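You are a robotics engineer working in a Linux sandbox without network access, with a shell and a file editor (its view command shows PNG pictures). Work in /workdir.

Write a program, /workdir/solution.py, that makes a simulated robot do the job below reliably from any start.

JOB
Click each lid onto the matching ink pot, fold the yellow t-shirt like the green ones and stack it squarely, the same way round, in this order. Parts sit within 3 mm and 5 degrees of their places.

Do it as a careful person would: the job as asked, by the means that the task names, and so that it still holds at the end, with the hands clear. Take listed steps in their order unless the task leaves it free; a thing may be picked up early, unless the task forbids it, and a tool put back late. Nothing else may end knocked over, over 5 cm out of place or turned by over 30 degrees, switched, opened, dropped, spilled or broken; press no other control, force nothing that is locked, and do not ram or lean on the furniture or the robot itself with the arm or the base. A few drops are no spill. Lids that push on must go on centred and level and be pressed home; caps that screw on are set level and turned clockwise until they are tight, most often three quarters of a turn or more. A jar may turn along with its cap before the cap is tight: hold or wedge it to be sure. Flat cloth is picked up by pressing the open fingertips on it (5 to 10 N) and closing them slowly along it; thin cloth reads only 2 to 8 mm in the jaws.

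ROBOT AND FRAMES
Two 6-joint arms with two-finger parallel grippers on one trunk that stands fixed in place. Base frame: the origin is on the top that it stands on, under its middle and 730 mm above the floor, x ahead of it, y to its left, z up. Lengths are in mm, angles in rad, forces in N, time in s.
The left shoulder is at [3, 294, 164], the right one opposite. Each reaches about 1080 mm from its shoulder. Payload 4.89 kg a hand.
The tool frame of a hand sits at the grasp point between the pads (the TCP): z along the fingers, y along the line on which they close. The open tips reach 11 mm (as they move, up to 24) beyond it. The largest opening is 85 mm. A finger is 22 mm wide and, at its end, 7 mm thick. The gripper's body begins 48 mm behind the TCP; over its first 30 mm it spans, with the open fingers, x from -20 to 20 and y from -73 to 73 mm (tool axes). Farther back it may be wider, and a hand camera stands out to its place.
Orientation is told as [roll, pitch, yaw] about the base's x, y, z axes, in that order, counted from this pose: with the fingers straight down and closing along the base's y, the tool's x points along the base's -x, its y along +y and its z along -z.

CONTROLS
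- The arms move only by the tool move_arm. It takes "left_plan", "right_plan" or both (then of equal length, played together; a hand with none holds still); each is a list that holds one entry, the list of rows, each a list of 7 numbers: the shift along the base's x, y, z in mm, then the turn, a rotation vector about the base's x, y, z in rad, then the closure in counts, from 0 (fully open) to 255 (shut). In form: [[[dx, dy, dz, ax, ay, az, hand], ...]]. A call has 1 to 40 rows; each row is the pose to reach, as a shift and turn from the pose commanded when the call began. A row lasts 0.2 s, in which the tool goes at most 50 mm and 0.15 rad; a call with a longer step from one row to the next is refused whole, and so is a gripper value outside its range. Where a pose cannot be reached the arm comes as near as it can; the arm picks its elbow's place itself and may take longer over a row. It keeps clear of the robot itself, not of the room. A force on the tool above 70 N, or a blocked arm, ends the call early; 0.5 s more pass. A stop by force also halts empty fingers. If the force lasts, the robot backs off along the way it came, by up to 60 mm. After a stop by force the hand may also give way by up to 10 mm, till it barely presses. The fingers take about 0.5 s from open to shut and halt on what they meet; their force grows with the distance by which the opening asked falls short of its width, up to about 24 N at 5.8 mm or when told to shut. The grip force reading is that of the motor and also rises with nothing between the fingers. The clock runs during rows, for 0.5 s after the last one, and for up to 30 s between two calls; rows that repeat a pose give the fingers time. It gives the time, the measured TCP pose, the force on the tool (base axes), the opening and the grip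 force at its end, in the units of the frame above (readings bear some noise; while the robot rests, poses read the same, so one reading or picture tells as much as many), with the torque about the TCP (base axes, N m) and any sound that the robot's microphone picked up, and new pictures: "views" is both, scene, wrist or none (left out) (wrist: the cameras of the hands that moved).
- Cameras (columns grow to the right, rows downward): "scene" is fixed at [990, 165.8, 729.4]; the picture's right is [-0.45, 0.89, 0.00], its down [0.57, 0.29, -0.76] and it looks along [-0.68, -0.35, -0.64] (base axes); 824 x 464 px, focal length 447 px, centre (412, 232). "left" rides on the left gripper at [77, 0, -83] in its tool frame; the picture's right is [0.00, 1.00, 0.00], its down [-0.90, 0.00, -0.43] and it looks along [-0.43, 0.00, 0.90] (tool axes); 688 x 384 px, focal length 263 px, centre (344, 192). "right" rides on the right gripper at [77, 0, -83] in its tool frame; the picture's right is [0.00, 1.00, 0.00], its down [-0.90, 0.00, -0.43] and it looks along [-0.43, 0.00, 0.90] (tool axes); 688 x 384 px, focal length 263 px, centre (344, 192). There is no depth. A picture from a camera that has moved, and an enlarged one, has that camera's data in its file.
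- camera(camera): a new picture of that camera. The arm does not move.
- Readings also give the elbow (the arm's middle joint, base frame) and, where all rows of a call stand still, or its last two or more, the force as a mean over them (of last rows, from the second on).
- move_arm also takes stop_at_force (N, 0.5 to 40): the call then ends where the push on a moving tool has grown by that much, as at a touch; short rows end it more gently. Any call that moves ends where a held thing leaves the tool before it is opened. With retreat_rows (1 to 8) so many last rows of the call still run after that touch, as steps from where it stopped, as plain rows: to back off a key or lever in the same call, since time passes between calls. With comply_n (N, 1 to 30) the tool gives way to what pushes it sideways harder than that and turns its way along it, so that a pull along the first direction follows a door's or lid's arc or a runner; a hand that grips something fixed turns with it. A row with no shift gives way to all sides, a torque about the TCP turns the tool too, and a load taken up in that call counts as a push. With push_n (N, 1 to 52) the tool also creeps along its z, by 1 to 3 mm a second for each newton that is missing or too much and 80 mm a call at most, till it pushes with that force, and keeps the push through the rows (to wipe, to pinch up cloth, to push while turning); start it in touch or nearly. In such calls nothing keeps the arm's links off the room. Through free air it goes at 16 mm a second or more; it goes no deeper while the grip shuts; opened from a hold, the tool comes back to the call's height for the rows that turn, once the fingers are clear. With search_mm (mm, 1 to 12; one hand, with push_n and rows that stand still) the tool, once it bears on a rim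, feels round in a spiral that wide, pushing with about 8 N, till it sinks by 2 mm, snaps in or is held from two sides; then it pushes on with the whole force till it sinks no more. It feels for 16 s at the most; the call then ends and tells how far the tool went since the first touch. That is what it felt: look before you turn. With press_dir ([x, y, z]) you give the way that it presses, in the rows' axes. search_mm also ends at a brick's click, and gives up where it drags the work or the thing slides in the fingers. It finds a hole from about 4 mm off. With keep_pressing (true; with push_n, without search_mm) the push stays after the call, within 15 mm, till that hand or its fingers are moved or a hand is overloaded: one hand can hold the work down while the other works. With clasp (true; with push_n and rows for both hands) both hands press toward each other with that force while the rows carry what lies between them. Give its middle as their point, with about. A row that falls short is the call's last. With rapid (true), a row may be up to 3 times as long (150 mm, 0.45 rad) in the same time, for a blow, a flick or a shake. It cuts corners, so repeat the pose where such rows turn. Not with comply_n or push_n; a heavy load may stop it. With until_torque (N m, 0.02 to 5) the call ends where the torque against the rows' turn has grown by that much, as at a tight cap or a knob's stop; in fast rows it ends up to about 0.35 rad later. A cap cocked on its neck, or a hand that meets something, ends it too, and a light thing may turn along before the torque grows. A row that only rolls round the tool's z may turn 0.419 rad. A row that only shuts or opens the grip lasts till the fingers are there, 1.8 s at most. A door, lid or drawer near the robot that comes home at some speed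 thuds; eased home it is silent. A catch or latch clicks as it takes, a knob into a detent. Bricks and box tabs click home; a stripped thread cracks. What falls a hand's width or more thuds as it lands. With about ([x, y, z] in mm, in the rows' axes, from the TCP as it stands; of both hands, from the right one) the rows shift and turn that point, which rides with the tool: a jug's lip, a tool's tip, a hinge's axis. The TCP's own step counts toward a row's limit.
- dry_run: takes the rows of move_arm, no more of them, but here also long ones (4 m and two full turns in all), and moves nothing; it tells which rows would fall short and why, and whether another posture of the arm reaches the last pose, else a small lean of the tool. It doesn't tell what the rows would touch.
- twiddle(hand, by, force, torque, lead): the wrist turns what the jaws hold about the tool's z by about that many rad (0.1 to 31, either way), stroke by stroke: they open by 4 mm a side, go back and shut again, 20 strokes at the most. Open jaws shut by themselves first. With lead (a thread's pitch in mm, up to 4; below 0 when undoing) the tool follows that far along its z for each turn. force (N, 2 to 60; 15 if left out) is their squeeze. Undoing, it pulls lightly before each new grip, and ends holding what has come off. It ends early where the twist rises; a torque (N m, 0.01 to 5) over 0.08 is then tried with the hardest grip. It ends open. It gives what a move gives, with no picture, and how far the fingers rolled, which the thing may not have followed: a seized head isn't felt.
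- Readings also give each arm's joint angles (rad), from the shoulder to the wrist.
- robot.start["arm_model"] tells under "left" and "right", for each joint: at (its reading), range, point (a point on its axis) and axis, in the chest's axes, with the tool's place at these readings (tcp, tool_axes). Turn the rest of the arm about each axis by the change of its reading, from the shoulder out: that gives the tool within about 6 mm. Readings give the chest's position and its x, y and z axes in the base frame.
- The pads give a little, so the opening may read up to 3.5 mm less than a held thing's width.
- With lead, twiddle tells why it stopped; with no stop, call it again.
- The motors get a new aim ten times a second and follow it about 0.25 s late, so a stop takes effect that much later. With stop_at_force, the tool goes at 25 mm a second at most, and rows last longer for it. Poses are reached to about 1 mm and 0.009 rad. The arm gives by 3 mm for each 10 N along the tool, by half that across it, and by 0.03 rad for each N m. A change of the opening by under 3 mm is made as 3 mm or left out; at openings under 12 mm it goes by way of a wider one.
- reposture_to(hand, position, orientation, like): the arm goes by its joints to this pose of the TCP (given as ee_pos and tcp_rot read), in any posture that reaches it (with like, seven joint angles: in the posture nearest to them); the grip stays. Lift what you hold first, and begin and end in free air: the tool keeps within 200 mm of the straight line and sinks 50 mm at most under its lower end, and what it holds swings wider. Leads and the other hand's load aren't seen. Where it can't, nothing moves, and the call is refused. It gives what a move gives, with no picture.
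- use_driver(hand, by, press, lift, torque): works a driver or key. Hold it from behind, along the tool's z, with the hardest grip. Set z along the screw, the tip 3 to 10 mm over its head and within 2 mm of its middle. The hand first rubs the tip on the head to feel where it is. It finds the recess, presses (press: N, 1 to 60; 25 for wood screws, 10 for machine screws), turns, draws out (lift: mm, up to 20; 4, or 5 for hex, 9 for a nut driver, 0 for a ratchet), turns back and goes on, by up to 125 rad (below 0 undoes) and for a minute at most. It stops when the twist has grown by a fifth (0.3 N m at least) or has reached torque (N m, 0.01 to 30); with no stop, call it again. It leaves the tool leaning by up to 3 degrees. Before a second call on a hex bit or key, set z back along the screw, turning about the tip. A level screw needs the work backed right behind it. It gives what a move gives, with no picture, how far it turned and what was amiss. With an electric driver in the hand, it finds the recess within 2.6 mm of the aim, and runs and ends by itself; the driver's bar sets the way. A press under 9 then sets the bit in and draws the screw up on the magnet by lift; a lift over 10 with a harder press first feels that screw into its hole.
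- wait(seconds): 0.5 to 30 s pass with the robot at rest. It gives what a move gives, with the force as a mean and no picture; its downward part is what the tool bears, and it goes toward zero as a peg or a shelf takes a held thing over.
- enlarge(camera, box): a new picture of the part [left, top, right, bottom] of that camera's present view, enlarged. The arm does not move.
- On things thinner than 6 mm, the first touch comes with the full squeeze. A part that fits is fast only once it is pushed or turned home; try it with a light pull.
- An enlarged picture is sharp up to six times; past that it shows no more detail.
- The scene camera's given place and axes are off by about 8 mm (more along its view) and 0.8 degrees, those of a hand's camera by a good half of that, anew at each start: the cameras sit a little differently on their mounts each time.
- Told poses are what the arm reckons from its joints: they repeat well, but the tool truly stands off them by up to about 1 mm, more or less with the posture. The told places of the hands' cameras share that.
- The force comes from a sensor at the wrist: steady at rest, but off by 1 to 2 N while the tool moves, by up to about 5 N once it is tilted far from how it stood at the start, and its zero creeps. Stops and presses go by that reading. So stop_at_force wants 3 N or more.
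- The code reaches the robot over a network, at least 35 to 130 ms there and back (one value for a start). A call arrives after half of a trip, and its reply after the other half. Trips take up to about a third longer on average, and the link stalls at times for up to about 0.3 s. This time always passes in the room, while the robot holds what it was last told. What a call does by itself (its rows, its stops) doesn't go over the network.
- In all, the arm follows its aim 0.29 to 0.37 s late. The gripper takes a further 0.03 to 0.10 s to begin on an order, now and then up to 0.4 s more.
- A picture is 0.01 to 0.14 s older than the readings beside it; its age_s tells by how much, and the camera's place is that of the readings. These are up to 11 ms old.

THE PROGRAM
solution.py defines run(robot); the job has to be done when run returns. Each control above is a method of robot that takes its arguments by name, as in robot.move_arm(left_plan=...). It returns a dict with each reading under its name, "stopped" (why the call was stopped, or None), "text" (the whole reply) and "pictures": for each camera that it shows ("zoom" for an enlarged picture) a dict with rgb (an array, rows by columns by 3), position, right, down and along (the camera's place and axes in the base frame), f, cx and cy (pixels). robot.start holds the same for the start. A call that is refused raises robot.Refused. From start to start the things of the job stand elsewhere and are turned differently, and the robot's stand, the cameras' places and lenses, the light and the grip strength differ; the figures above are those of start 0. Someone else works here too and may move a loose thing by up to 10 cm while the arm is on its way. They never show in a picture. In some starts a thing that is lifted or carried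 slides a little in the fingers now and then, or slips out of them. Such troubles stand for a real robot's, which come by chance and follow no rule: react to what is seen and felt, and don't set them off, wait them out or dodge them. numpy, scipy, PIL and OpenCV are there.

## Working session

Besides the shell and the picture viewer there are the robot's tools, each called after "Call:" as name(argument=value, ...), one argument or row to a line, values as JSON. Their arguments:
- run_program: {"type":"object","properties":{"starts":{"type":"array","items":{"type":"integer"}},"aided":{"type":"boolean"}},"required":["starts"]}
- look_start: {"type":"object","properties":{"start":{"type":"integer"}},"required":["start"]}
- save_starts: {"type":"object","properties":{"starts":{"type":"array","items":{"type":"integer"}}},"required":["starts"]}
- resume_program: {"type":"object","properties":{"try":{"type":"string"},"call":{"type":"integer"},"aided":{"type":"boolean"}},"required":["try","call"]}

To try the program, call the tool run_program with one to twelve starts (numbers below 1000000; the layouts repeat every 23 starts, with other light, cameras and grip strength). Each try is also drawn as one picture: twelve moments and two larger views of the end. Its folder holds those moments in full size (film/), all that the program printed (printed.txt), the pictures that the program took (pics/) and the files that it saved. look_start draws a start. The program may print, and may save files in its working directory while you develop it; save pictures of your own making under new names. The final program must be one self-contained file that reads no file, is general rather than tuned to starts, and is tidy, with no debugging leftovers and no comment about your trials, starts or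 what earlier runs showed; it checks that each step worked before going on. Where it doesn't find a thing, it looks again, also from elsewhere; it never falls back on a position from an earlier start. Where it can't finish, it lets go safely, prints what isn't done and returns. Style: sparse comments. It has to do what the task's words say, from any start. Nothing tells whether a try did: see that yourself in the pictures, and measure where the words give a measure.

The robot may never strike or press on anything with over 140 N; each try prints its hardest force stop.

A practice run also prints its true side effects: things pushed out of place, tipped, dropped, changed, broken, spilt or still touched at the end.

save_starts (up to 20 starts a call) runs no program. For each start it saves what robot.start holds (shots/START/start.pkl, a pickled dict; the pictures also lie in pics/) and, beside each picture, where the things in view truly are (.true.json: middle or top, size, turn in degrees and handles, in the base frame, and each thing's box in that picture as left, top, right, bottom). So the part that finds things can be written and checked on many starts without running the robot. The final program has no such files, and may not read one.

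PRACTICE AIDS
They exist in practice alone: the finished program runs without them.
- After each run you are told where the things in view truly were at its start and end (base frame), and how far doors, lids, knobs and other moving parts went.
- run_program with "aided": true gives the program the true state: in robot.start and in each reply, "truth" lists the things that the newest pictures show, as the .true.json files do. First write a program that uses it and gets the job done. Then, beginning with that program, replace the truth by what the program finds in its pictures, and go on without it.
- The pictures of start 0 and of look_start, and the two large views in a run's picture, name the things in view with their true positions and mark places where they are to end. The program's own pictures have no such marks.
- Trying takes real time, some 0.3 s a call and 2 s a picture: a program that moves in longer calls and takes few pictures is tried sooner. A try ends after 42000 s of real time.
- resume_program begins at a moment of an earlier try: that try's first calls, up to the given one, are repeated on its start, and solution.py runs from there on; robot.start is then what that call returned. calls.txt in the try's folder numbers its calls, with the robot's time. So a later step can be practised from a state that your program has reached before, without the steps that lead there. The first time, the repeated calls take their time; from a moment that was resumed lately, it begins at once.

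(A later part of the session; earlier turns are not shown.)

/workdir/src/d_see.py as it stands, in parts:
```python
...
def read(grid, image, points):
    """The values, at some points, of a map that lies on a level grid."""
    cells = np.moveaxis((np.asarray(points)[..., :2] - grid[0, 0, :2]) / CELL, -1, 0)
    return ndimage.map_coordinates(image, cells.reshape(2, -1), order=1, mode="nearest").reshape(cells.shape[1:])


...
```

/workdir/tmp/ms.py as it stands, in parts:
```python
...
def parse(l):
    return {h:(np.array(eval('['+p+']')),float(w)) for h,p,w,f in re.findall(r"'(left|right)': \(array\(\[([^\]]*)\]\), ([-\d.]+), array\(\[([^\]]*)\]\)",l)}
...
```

```bash
cd /workdir && cat src/c_lids.py
```

```text
# ---------------------------------------------------------------- closing the pots

TIP_HOLDING, TIP_SHUT = 23.4, 24.3
PITCHES, TURN_FROM, TURN_TO = (0.0, 0.25, 0.5, 0.75), -0.8, 1.4
STUDY = ((0.1, 0, 0), (0.45, -2.1, -1.2), (0.45, 0, 0), (0.45, 2.1, 1.2), (0.5, 3.1, 0), (0.3, 1, -0.6), (0.3, -1, 2), (0.2, 2, -2))
ANY_YAW = [(yaw, 0) for yaw in np.arange(24) * np.pi / 12]
SURVEY = ((430, 130), (200, 200), (660, 100), (400, -150), (400, 400), (150, 50))


def lid_grasp(top, normal, yaw, pitch):
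    """The pose that holds a lid by its sides; a leaning hand takes it with the pads' lower corners."""
    r = tip_to(normal) @ tool(yaw, pitch)
    inset = 8 * np.clip(pitch / 0.6, -1, 1)
    return top + normal * (-8.5 + (11 - abs(inset)) * abs(np.sin(pitch))) - TIP_HOLDING * r[:, 2] + inset * r[:, 0], r


def hover(p, r):
    return p - 80 * r[:, 2] - 8 * r[:, 0]


class Pots:
    def __init__(self, arms):
        self.arms = arms
        self.pots, self.lids, self.was, self.order, self.closed = {}, {}, {}, [], set()
        self.normal, self.looks, self.upturned, self.doubted = Z, 0, False, np.inf

    def along(self):
        return unit(self.pots[self.order[-1]] - self.pots[self.order[0]])

    def off_strip(self, p):
        d = (p - self.pots[self.order[2]])[..., :2]
        along = unit(self.along()[:2])
        return norm(d - np.clip(dot(d, along), -110, 110)[..., None] * along)

    def note_lids(self, rounds):
        for _, colour, centre, _, quality in sorted(rounds, key=lambda f: (f[0] == "lid", f[4])):
            if quality > 0.7 and colour not in self.closed and 25 < self.off_strip(centre) < 450:
                if colour not in self.lids or norm((self.lids[colour][0] - centre)[:2]) > 8:
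                    self.lids[colour] = at(centre, HEIGHT["lid"]), Z

    def study(self, hand, middle, along):
        """Looks at the strip from several sides, which also tells the error of the hand's camera."""
        slots = middle + PITCH * np.arange(-4, 5)[:, None] * along
        spin = heading(middle - BASES[hand])
        votes, row, seen, rounds, views = np.zeros((9, 5)), slice(2, 7), [], [], 0
        for slant, side, extra in STUDY:
            if views >= 4 and np.all(votes[row].max(1) > 1.4):
                break
            if not self.arms.view(slots[row][2], 300, (hand,), slant, spin + side, spin + extra):
                continue
            pic = self.arms.picture(hand)
            found = [f for f in find_rounds(pic, middle, (300, 300)) if f[4] > 0.7]
            pots = [(norm(slots - f[2]).argmin(), f) for f in found if f[0] == "pot" and norm(slots - f[2]).min() < 20]
            for k, f in pots:
                votes[k, list(HUES).index(f[1])] += f[4]
            seen += [(f[:2], pic, f[2]) for f in found]
            rounds += found
            views += len(pots) >= 2
            row = max((slice(k, k + 5) for k in (2, 1, 3, 0, 4)), key=lambda part: votes[part].max(0).sum())
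        places, ranks = slots[row], linear_sum_assignment(-votes[row])
        if views < 3 or np.any(votes[row][ranks] == 0):
            return False
        self.order = [list(HUES)[k] for k in ranks[1]]
        self.pots = dict(zip(self.order, places))
        self.note_lids(rounds)
        known = {"pot": self.pots, "lid": {colour: lid[0] for colour, lid in self.lids.items()}}
        seen = [s for s in seen if s[0][1] in known[s[0][0]] and norm(s[2] - known[s[0][0]][s[0][1]]) < 20]
        error, true = calibrate(seen, self.order)
        self.arms.mount[hand] = self.arms.mount[hand] + error
        keys = [key for key, _, _ in seen]
        sure = [k for k, colour in enumerate(self.order) if keys.count(("pot", colour)) > 1]
        if len(sure) < 3:
            return False
        step, first = np.polyfit(sure, [true["pot", self.order[k]] for k in sure], 1)
        self.pots = {colour: first + k * step for k, colour in enumerate(self.order)}
        self.lids.update({colour: (at(p, 14), Z) for (kind, colour), p in true.items() if kind == "lid" and keys.count((kind, colour)) > 1})
        say('study', hand, views, len(seen), error[:3], error[6:] * 100, first, step, len(self.lids))  # dev
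        return True

    def survey(self):
        for spot in SURVEY * 2:
            hand = self.arms.view(at(spot, 20), 480)
            strip = hand and find_strip(find_rounds(self.arms.picture(hand), spot, (450, 450)))
            if strip and self.study("left", *strip[:2]):
                self.study("right", self.pots[self.order[2]], self.along())
                return
        raise Unfinished("the ink pots were not found")

    def follow_strip(self, hands):
        """Finds the strip again, with or without lids on it."""
        for distance, slant, side in ((330, 0.2, 0), (330, 0.45, 2), (450, 0.45, -2)):
            middle = self.pots[self.order[2]]
            hand = self.arms.view(middle, distance, hands, slant, side)
            if not hand:
                continue
            pic = self.arms.picture(hand)
            rounds = [(self.order.index(f[1]), on_plane(pic, project(pic, f[2]), middle[2] + 2 * (f[0] == "lid")))
                      for f in find_rounds(pic, middle, (280, 280)) if (f[0] == "lid") == (f[1] in self.closed)]
            lines = [(p - i * (q - p) / (j - i), (q - p) / (j - i)) for i, p in rounds for j, q in rounds
                     if i < j and abs(norm(q - p) / (j - i) - PITCH) < 3]
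            support = [len({k for k, p in rounds if norm(first + k * step - p) < 5}) for first, step in lines]
            if support and max(support) >= 3:
                first, step = lines[int(np.argmax(support))]
                self.pots = {colour: at(first + k * step, middle[2]) for k, colour in enumerate(self.order)}
                return

    def measure_lid(self, hand, colour, guess, heights=()):
        """Measures a lid near a guess in a close picture, and notes it if it is there."""
        pic = self.arms.close_up(hand, guess, 34 + 8 * len(heights))
        guesses = [guess] + [on_plane(pic, project(pic, guess), z) for z in heights]
        top, normal, merit = max((fit_lid(pic, g, np.eye(3), np.array([8, 8, 5, 0.4, 0.4])) for g in guesses), key=lambda f: f[2])
        face = sample(pic["rgb"], circle(pic, [4.0, 8, 12, 16], top, normal))
        tints = {c: np.percentile(tint(face, c), 80) for c in HUES if c != "black"}
        shown = max(tints, key=tints.get) if max(tints.values()) > 0.2 else "black"
        say('lid', colour, shown, hand, top, round(np.degrees(np.arccos(normal[2])), 1), round(merit, 2), 'err', self.arms.err(colour, top, normal), 'hollow %.2f' % hollowness(pic, top, normal), normal[:2] * 57.3)  # dev
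        snap('lid_%s_%d' % (colour, self.arms.last['time_s']), pic)  # dev
        if merit < 0.47 or shown not in (colour, "black"):
            return False
        self.lids[colour] = top, normal if normal[2] < np.cos(0.12) else Z
        self.upturned = hollowness(pic, top, normal) > 0.13
        return True

    def examine(self, colour, hand):
        """Measures a lid that leans or seems upturned from three sides, since one steep view can mislead."""
        top, found = self.lids[colour][0], []
        for side in (0, 2.1, 4.2):
            hand = self.arms.view(top, 190, (hand, OTHER[hand]), 0.5, side) or hand
            if self.measure_lid(hand, colour, top):
                found.append(np.r_[np.ravel(self.lids[colour]), self.upturned])
        if found:
            middle = np.median(found, 0)
            self.lids[colour], self.upturned = (middle[:3], unit(middle[3:6])), middle[6] > 0.5

    def spot_lid(self, hand, colour, spot, span):
        """Looks for a lid in all that a hand's camera sees."""
        pic = self.arms.picture(hand)
        rounds = find_rounds(pic, spot, (span, span))
        self.note_lids([f for f in rounds if f[1] != colour and f[0] == "lid" and f[4] > 0.8])
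        guesses = [on_plane(pic, project(pic, f[2]), 13) for f in sorted(rounds, key=lambda f: -f[4])
                   if f[1] == colour and (f[0] == "lid" or self.off_strip(f[2]) > 25)]
        return any(self.measure_lid(hand, colour, guess, (28, 43)) for guess in guesses[:2])

    def search_lid(self, colour, near):
        """Looks for a lid where it was last, round the strip and then all over the table."""
        middle = self.pots[self.order[2]]
        around = [(middle + 170 * level(heading(self.along()) + a), 330) for a in (1.3, -1.3, 0, 3.1, 2.2, -2.2)]
        spots = [(near, 260), (near, 330)] + around + [(spot, 430) for spot in SURVEY]
        for spot, distance in spots:
            self.looks += 1
            hand = self.arms.view(at(spot, 10), distance, HANDS, 0.3, 2.4 * self.looks)
            if hand and self.spot_lid(hand, colour, spot, distance):
                return True
        return False

    def finger_room(self, colour, p, r):
        corners = np.array([p + r @ [x, s * y, z] for x in (-11, 0, 11) for s in (-1, 1) for y, z in ((26, 21), (34, 21), (40, 0))])
        others = [norm((corners - top)[:, :2]).min() - 18 for c, (top, _) in self.lids.items() if c != colour]
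        return min(self.off_strip(corners).min() - 20, 5 * corners[:, 2].min(), *others)

    def set_downs(self, hand, top, normal, pitch, yaws):
        """The best way to bring a held lid to a place: its cost, the yaw and the other arm's parking."""
        poses = [lid_grasp(top, normal, yaw, pitch) for yaw, _ in yaws]
        cost, parking = self.arms.rate(hand, np.array([[hover(p, r), p] for p, r in poses]), np.array([[r] for _, r in poses]))
        cost = cost + [extra for _, extra in yaws]
        return cost.min(), yaws[cost.argmin()][0], parking[cost.argmin()]

    def pot_yaws(self):
        return [(heading(self.along()) + flip + off, 2 * off ** 2) for flip in (0, np.pi) for off in (0, -0.3, 0.3, -0.6, 0.6)]

    def choose_grasp(self, colour, top, normal):
        """Hand, yaw, pitch and parking for a lid, and whether it has to be passed on to the other hand."""
        yaws = np.arange(24) * np.pi / 12
        choices = []
        for hand in HANDS:
            for pitch in (TURN_FROM,) if self.upturned else PITCHES:
                poses = [lid_grasp(top, normal, yaw, pitch) for yaw in yaws]
                cost, parking = self.arms.rate(hand, np.array([[hover(p, r), p] for p, r in poses]),
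                                               np.array([[r] for _, r in poses]))
                spare = np.array([self.finger_room(colour, p, r) for p, r in poses])
                cost = cost + (np.maximum(8 - spare, 0) / 5) ** 2 + 3 * pitch + 0.5 * (hand == "right")
                cost += 40 * (np.cos(yaws) * normal[1] - np.sin(yaws) * normal[0]) ** 2
                cost += 0.15 * np.abs(wrap(yaws - heading(self.along()), np.pi))
                k = cost.argmin()
                if np.isfinite(cost[k]):
                    onward = self.topplings(hand) if self.upturned else self.set_downs(hand, self.pots[colour] + 3 * Z, Z, pitch, self.pot_yaws())
                    choices.append((cost[k] + min(onward[0], 8), hand, yaws[k], pitch, parking[k], onward[0] > 8))
        return min(choices)[1:] if choices else None

    def holding(self, hand):
        return 31 < self.arms.width(hand) < 41

    def approach(self, colour):
        """Brings a hand over a lid and measures it from there; gives the grasp."""
        arms, examined, self.upturned = self.arms, False, False
        for _ in range(6):
            if colour not in self.lids and not self.search_lid(colour, self.was.get(colour, self.pots[colour])):
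                raise Unfinished(f"the {colour} lid was not found")
            top, normal = self.lids.pop(colour)
            self.was[colour] = top
            choice = self.choose_grasp(colour, top, normal)
            if not choice:
                continue
            hand, yaw, pitch, parking, _ = choice
            p, r = lid_grasp(top, normal, yaw, pitch)
            if not arms.enter(hand, hover(p, r), r, parking, counts(52)):
                continue
            if examined:
                self.lids[colour] = top, normal
                return choice
            if self.measure_lid(hand, colour, top) or self.spot_lid(hand, colour, top, 200):
                if self.upturned or pitch == TURN_FROM or min(normal[2], self.lids[colour][1][2]) < 1:
                    self.examine(colour, hand)
                    examined = True
                elif norm(self.lids[colour][0] - top) < 9:
                    return choice
        return None

    def still_there(self, hand, top, normal):
        """Whether a lid lies between the fingers; one that was measured twice at the same place is taken to."""
        found, _, merit = fit_lid(self.arms.close_up(hand, top, 34), top, tip_to(normal), np.array([8, 8, 3, 0.2, 0.2]))
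        say('there', found - top, round(merit, 2))  # dev
        doubted, self.doubted = self.doubted, top
        return norm(top - doubted) < 4 or merit > 0.44 and norm((found - top) * [1, 1, 0.7]) < 5.5

    def pick(self, colour, hand, yaw, pitch):
        """Takes a lid, unless it has moved; gives its top and its normal in the tool's axes."""
        arms = self.arms
        top, normal = self.lids[colour]
        p, r = lid_grasp(top, normal, yaw, pitch)
        arms.go(hand, (p + 22 * normal, r))
        down = arms.go(hand, (p, r), step=6, stop_at_force=6) or norm(arms.pos(hand) - p) < 5
        if down and (pitch == TURN_FROM or self.still_there(hand, top, normal)):
            arms.go(hand, (arms.aim[hand][0] + bool(arms.last["stopped"]) * 2 * Z, r), (None, r, 255))
        arms.go(hand, (p + 25 * normal, r), (hover(p, r), r), step=25)
        say('picked', hand, np.degrees([yaw, pitch]), arms.width(hand), odd(arms.last))  # dev
        if not self.holding(hand):
            arms.go(hand, (hover(p, r), r, counts(52)))
            return None
        del self.lids[colour]
        return r.T @ (top - p), r.T @ normal

    def free_spots(self, z):
        """Spots between the strip and the middle of the table, the freest first."""
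        middle = self.pots[self.order[2]]
        spots = [at(middle + d * level(heading([450, -150] - middle[:2]) + a), z) for d in (130, 180, 240) for a in (0, 0.5, -0.5)]
        return sorted(spots, key=lambda s: -min([70, self.off_strip(s)] + [norm((s - top)[:2]) for top, _ in self.lids.values()]))

    def set_aside(self, colour, hand, pitch, held, facing):
        """Puts a held lid down on the table, where both hands reach it."""
        arms, spot = self.arms, self.free_spots(12)[0]
        _, yaw, parking = self.set_downs(hand, spot, Z, pitch, ANY_YAW)
        p, r = lid_grasp(spot, Z, yaw, pitch)
        if arms.enter(hand, hover(p, r), r, parking):
            r = turn(np.cross(r @ facing, Z)) @ r
            p = spot - r @ held
            arms.go(hand, (p + 18 * Z, r))
            arms.go(hand, (p - 8 * Z, r), step=3, stop_at_force=3)
            arms.go(hand, (None, r, counts(52)), (hover(p, r), r))
        self.lids[colour] = spot, Z

    def topplings(self, hand):
        """The best way to bring a nearly level hand just over a free spot: its cost, the yaw, the parking and the spot."""
        return min(((*self.set_downs(hand, spot, Z, TURN_TO, ANY_YAW), spot) for spot in self.free_spots(64)[:7]), key=lambda way: way[0])

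    def turn_over(self, colour, hand, held):
        """Turns an upturned lid well past its edge and lets it topple."""
        _, yaw, parking, spot = self.topplings(hand)
        p, r = lid_grasp(spot, Z, yaw, TURN_TO)
        if self.arms.enter(hand, p + 90 * Z, r, parking):
            self.arms.go(hand, (p - 14 * Z, r), step=5, stop_at_force=5)
            self.arms.go(hand, (None, r, counts(56)), (None, r), (None, r), (p + 90 * Z, r))
        self.lids[colour] = at(p + r @ held + 12 * r[:, 2], 13), Z

    def line_up(self, colour, hand, held, facing):
        """Measures the pot's rim and the held lid in one picture; gives the lid's place in the hand, or None."""
        arms = self.arms
        tcp, axes = arms.pose(hand)
        pic = arms.close_up(hand, 0.4 * self.pots[colour] + 0.6 * (tcp + axes @ held), 54)
        frame = np.stack([np.cross(axes[:, 1], axes @ facing), axes[:, 1], axes @ facing], 1)
        top, up, merit = fit_lid(pic, tcp + axes @ held, frame, np.array([9, 2.5, 5, 0.4, 0.08]), 0.01)
        rim, tilt, quality = fit_round(pic, "pot", colour, self.pots[colour], self.normal, 2.0)
        say('seat', colour, 'rim', rim - self.pots[colour], round(np.degrees(np.arccos(tilt[2])), 1), round(quality, 2), 'lid', axes.T @ (top - tcp) - held, np.degrees(axes.T @ up - facing)[:2], round(merit, 2), 'err', arms.err(colour, top, up), arms.perr(self.order.index(colour), rim))  # dev
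        snap('seat_%s_%d' % (colour, arms.last['time_s']), pic)  # dev
        if quality < 0.6 or abs(rim[2] - self.pots[colour][2]) > 8:
            self.follow_strip((hand,))
            return None
        shift = at(rim - self.pots[colour], 0)
        self.pots = {c: place + shift for c, place in self.pots.items()}
        self.pots[colour], self.normal = rim, tilt if tilt[2] < np.cos(0.05) else Z
        return (axes.T @ (top - tcp), axes.T @ up) if merit > 0.45 else (held, facing)

    def lower(self, hand, p, r, held):
        """Lowers a held lid toward its seated pose; on the rim it rocks a little, and then tries beside it."""
        arms, normal = self.arms, self.normal
        rim = 6.8
        arms.go(hand, (p + 20 * normal, r))
        for shift in ((0, 0), (0, 2), (0, -2), (2, 0), (-2, 0)):
            aim = p + np.cross(normal, np.cross(r @ [*shift, 0], normal))
            arms.go(hand, *[(aim + (rim + 5) * normal, r)] * 3)
            aim = aim - np.cross(normal, np.cross(arms.pos(hand) - aim, normal)).clip(-1.5, 1.5)
            arms.go(hand, (aim + (rim + 4) * normal, r), (aim - 8 * normal, r), step=2, stop_at_force=3.5)
            height = (arms.pos(hand) - p) @ normal
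            say('touch', shift, round(height, 1), odd(arms.last)[1:])  # dev
            if not arms.last["stopped"] or not self.holding(hand) or height > 12:
                break
            rim = max(rim, height)
            if height > rim - 4.8:
                mouth = r @ held - 10 * normal
                rocks = [turn(0.07 * (k < 14) * tip_to(normal) @ level(k * np.pi / 4)) for k in range(16)]
                arms.follow({hand: [(arms.aim[hand][0] + mouth - rock @ mouth, rock @ r, 255) for rock in rocks]},
                            push_n=6, press_dir=(-normal).tolist())
                height = (arms.pos(hand) - p) @ normal
                say('rocked', round(height, 1), odd(arms.last))  # dev
            if arms.heard("snap") or height < rim - 4 and self.holding(hand):
                return True
            arms.go(hand, (arms.pos(hand) + (rim + 5 - height) * normal, r))
        arms.go(hand, (p + 35 * normal, r))
        return False

    def seat(self, colour, hand, pitch, held, facing):
        """Sets a held lid on its pot, and lets go only if it has sunk over the neck; gives its top."""
        arms = self.arms
        arms.sounds.clear()
        for attempt in range(3):
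            yaws = self.pot_yaws()
            _, yaw, parking = self.set_downs(hand, self.pots[colour] + 3 * Z, self.normal, pitch, yaws[attempt // 2::1 + attempt // 2])
            p, r = lid_grasp(self.pots[colour] + 3 * Z, self.normal, yaw, pitch)
            arms.enter(hand, hover(p, r), r, parking)
            if not self.holding(hand):
                return None
            place = self.line_up(colour, hand, held, facing)
            if place is None:
                continue
            held, facing = place
            r = tip_to(self.normal) @ tool(yaw, pitch)
            skew = np.cross(r @ facing, self.normal)
            if norm(skew) > 0.35:
                break
            r = turn(r[:, 1] * (skew @ r[:, 1]) * (norm(skew) > 0.04)) @ r
            if self.lower(hand, self.pots[colour] + 3 * self.normal - r @ held, r, held):
                top = arms.pos(hand) + arms.rot(hand) @ held
                arms.go(hand, (None, None, counts(48)), (None, None), (arms.aim[hand][0] + 30 * self.normal,))
                return top
        if self.holding(hand):
            self.set_aside(colour, hand, pitch, held, facing)
        return None

    def press(self, top, hands):
        """Presses the middle of a seated lid with the edge of the shut fingertips till it clicks."""
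        arms, normal = self.arms, self.normal
        shapes = np.array([(yaw, pitch) for pitch in (0.15, 0.3, 0.5) for yaw in np.arange(24) * np.pi / 12])
        r = np.array([tip_to(normal) @ tool(*shape) for shape in shapes])
        p = top - TIP_SHUT * r[..., 2] + 10 * r[..., 0]
        choices = []
        for rank, hand in enumerate(hands):
            cost, parking = arms.rate(hand, np.stack([p + 25 * normal, p], 1), r[:, None])
            cost = cost + 4 * shapes[:, 1] + rank
            choices.append((cost.min(), hand, cost.argmin(), parking[cost.argmin()]))
        _, hand, k, parking = min(choices)
        p, r = p[k], r[k]
        if hand != hands[0] or parking or norm(arms.pos(hand) - p) > 60 or norm(rotvec(r @ arms.rot(hand).T)) > 0.6:
            arms.go(hands[0], (arms.pos(hands[0]) + 50 * Z,))
            if not arms.enter(hand, p + 60 * normal, r, parking, 255):
                return False
        arms.go(hand, (p + 20 * normal, r, 255), (p + 7 * normal, r))
        arms.go(hand, (p - 8 * normal, r), step=2, stop_at_force=4)
        for push in (28, 42, 52) if arms.last["stopped"] else ():
            arms.follow({hand: [(*arms.aim[hand], 255)] * 6}, push_n=push, press_dir=(-normal).tolist())
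            say('press', hand, np.degrees(shapes[k, 1]), push, arms.pos(hand) - p, arms.force(hand), odd(arms.last))  # dev
            if arms.heard("snap"):
                break
        arms.go(hand, (p + 5 * normal, r), (p + 70 * normal, r), step=25)
        return arms.heard("snap")

    def click(self, colour, top, hand):
        """Presses a seated lid home, measuring it anew where it has not clicked; false if it has to be taken up again."""
        for _ in range(3):
            if self.press(top, (hand, OTHER[hand])):
                return True
            self.follow_strip(HANDS)
            top = self.pots[colour] + 6 * Z
            hand = self.arms.view(top, 190, HANDS, 0.4) or hand
            if not self.measure_lid(hand, colour, top) or self.upturned:
                return False
            top = self.lids.pop(colour)[0]
        self.lids[colour] = top, Z
        return False

    def close(self, colour):
        for _ in range(10):
            grasp = self.approach(colour)
            held = grasp and self.pick(colour, *grasp[:3])
            if not held:
                continue
            hand, _, pitch, _, relay = grasp
            if relay:
                self.set_aside(colour, hand, pitch, *held)
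            elif pitch == TURN_FROM:
                self.turn_over(colour, hand, held[0])
            elif (top := self.seat(colour, hand, pitch, *held)) is not None:
                self.closed.add(colour)
                if self.click(colour, top, hand):
                    return
                self.closed.remove(colour)
        raise Unfinished(f"the {colour} lid has not clicked onto its pot")
```

```bash
cd /workdir && grep -h -o "hollow [0-9.-]*" runs/052_start*/log.txt | sort | uniq -c; sed -n 1,45p runs/052_start199/log.txt | cut -c1-260
```

```text
      1 hollow -0.00
      1 hollow -0.01
     18 hollow 0.00
     59 hollow 0.01
     29 hollow 0.02
      5 hollow 0.03
      6 hollow 0.04
      1 hollow 0.05
      1 hollow 0.06
      1 hollow 0.08
      2 hollow 0.09
      1 hollow 0.11
[49] study left 4 35 [ 0.6  2.  -3.1] [-1.4 -0.6] [54.7 79.1 34.8] [28.5 43.5  0.3] 5
[84] study right 4 38 [-1.2  1.4  3. ] [0.2 0.2] [55.4 79.  34.6] [28.3 43.6  0.2] 5
[90] lid black black right [ 96.2 302.9  16.3] 0.8 0.67 err (array([ 0.1, -0.1, -0.2]), 0) hollow 0.09 [ 0.7 -0.4]
[93] picked right [315.  43.] 52.1 ["right hand out of reach, approached as far as the arm can: row 1 (row 1: the arm would meet the robot's body; short by 7.0 mm and 0.0 rad)"]
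[97] lid black black right [ 96.1 302.8  16.4] 0.4 0.64 err (array([ 0.1, -0.1, -0.1]), 0) hollow 0.11 [-0.  -0.4]
[100] picked right [330.  43.] 52.1 ["right hand out of reach, approached as far as the arm can: row 1 (row 1: the arm would meet the robot's body; short by 12.0 mm and 0.0 rad)"]
[105] lid black black right [ 96.  302.7  16.2] 1.0 0.65 err (array([-0. , -0.2, -0.3]), 0) hollow 0.08 [ 0. -1.]
[109] there [-8.5  8.4  1.1] 0.22
[110] picked right [285.  43.] 52.1 []
[113] lid black black right [ 93.2 311.4  14. ] 32.9 0.11 err (array([-3.3, 70. , -1.7]), 0) hollow 0.01 [ 15.4 -27. ]
[119] lid black black right [ 95.4 244.6  16.3] 4.8 0.61 err (array([ 0.6,  0.1, -0.2]), 0) hollow 0.01 [-2.   4.3]
[123] lid black black right [ 95.4 244.3  17. ] 3.9 0.63 err (array([0.8, 0.2, 0.5]), 0) hollow 0.00 [-3.6  1.3]
[127] there [ 0.2  0.5 -0.6] 0.62
[134] picked right [300.   28.6] 35.6 []
[145] seat black rim [-0.2 -0.6 -0.7] 4.8 1.0 lid [-0.5  0.5  2. ] [4.7 3.2] 0.63 err (array([-0. ,  0.7, -1.6]), 0) (array([-0.2, -0.4, 12.9]), 0)
[153] touch (0, 0) 0.8 []
[167] press right 28.64788975654116 28 [ 0.   1.3 -3.3] [-1.  -8.6 26. ] ['heard: snap']
[177] lid purple purple right [211.9 312.4  16.7] 3.2 0.63 err (array([-0.3,  0.6,  0.2]), 0) hollow 0.09 [ 2.  -2.6]
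[181] there [ 0.1 -0.4 -0.4] 0.59
[187] picked right [285.   14.3] 36.0 []
[201] seat purple rim [ 0.6  1.3 -0.4] 2.2 1.0 lid [-0.3  0.4 -0. ] [ 1.1 -0.9] 0.6 err (array([-0.7,  0.3, -0.6]), 5) (array([ 0.2,  1.4, 13.5]), 0)
[208] touch (0, 0) 6.7 []
[222] rocked 1.3 []
[233] press right 17.188733853924695 28 [ 1.5 -1.8 -2.8] [  2.5 -11.6  26.9] ['heard: snap']
[242] lid red red right [-33.  202.6  13.6] 8.9 0.67 err (array([-0.2,  0.3, -0.8]), 14) hollow 0.01 [-8.4  2.9]
[248] lid red red right [-32.8 202.1  15. ] 14.7 0.59 err (array([0.3, 0.9, 0.7]), 14) hollow 0.02 [-11.6  -8.9]
[258] lid red red right [-33.3 202.4  15.3] 13.8 0.64 err (array([-0.5,  1.5,  0.9]), 14) hollow 0.02 [ -8.1 -11.1]
[263] lid red red right [-33.5 202.4  14.8] 14.1 0.67 err (array([-0.2,  0.4,  0.5]), 14) hollow 0.01 [-13.9  -0.4]
[279] there [-0.2 -0.5 -3.1] 0.63
[287] picked left [225.   0.] 36.0 []
[295] seat red rim [-0.2  0.4 -1.7] 5.9 0.97 lid [-2.1 -1.1  4.5] [ 1.  -1.4] 0.63 err (array([-1.8, -1. , -4. ]), 1) (array([-0.7, -0.7, 12.4]), 0)
[305] touch (0, 0) 3.6 []
[318] rocked -0.9 []
[331] press left 8.594366926962348 28 [ 0.9 -1.2  1.7] [-0.2  0.2 27. ] ['heard: snap']
[338] lid blue blue left [204.5 402.5  13.7] 2.8 0.65 err (array([-0.4,  0.2, -2.8]), 0) hollow 0.01 [-0.8  2.7]
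[341] there [-0.4 -0.6 -0.2] 0.68
[348] picked left [345.  43.] 36.3 []
[355] seat blue rim [ 1.3  1.9 -1.6] 0.9 1.0 lid [-1.9 -0.7 -0. ] [-8.6  1.4] 0.65 err (array([-1.4,  2.4, -4. ]), 6) (array([-0.2,  1.8, 12.7]), 0)
[364] touch (0, 0) 0.7 []
[374] press left 8.594366926962348 28 [ 0.8 -1.4 -0.3] [-4.8  7.4 28.7] ['heard: snap']
[381] lid green green left [ 26.2 275.8  14.1] 1.5 0.66 err (array([ 0.4,  0.7, -2.4]), 0) hollow 0.01 [-1.3  0.9]
[385] there [-0.2  1.  -1.4] 0.65
[388] picked left [240.  43.] 36.0 []
[401] seat green rim [ 1.6 -1.6 -1.3] 1.3 1.0 lid [-2.8 -0.5  1.8] [-4.2  1.2] 0.63 err (array([-0.3,  1.6, -3.9]), 0) (array([-0.4,  0.7, 13.3]), 0)
[410] touch (0, 0) -1.3 []
```

```bash
cd /workdir && cat > clean.sh <<'E'
#!/bin/bash
cd /workdir
cat src/a_geo.py src/b_ink.py src/c_lids.py src/d_see.py src/e_hands.py src/f_shirt.py src/g_job.py src/h_run.py | grep -v '# dev$' > ${1:-solution.py}
python -m pyflakes ${1:-solution.py}
python -c "import ast,sys;ast.parse(open('${1:-solution.py}').read())"
wc ${1:-solution.py}
E
chmod +x clean.sh; for f in a_geo b_ink c_lids d_see e_hands f_shirt g_job h_run; do grep -v '# dev$' src/$f.py | awk -v f=$f 'length>120{n++} length>130{m++} END{print f, n, m}'; done; python -m black --version; python -m pyflakes --version; python -m pycodestyle --version; python --version
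```

```text
a_geo 5 1
b_ink 4 
c_lids 13 7
d_see 14 4
e_hands 5 
f_shirt 12 4
g_job 23 14
h_run  
Python 3.13.15
python3.13: No module named black
python3.13: No module named pyflakes
python3.13: No module named pycodestyle
```

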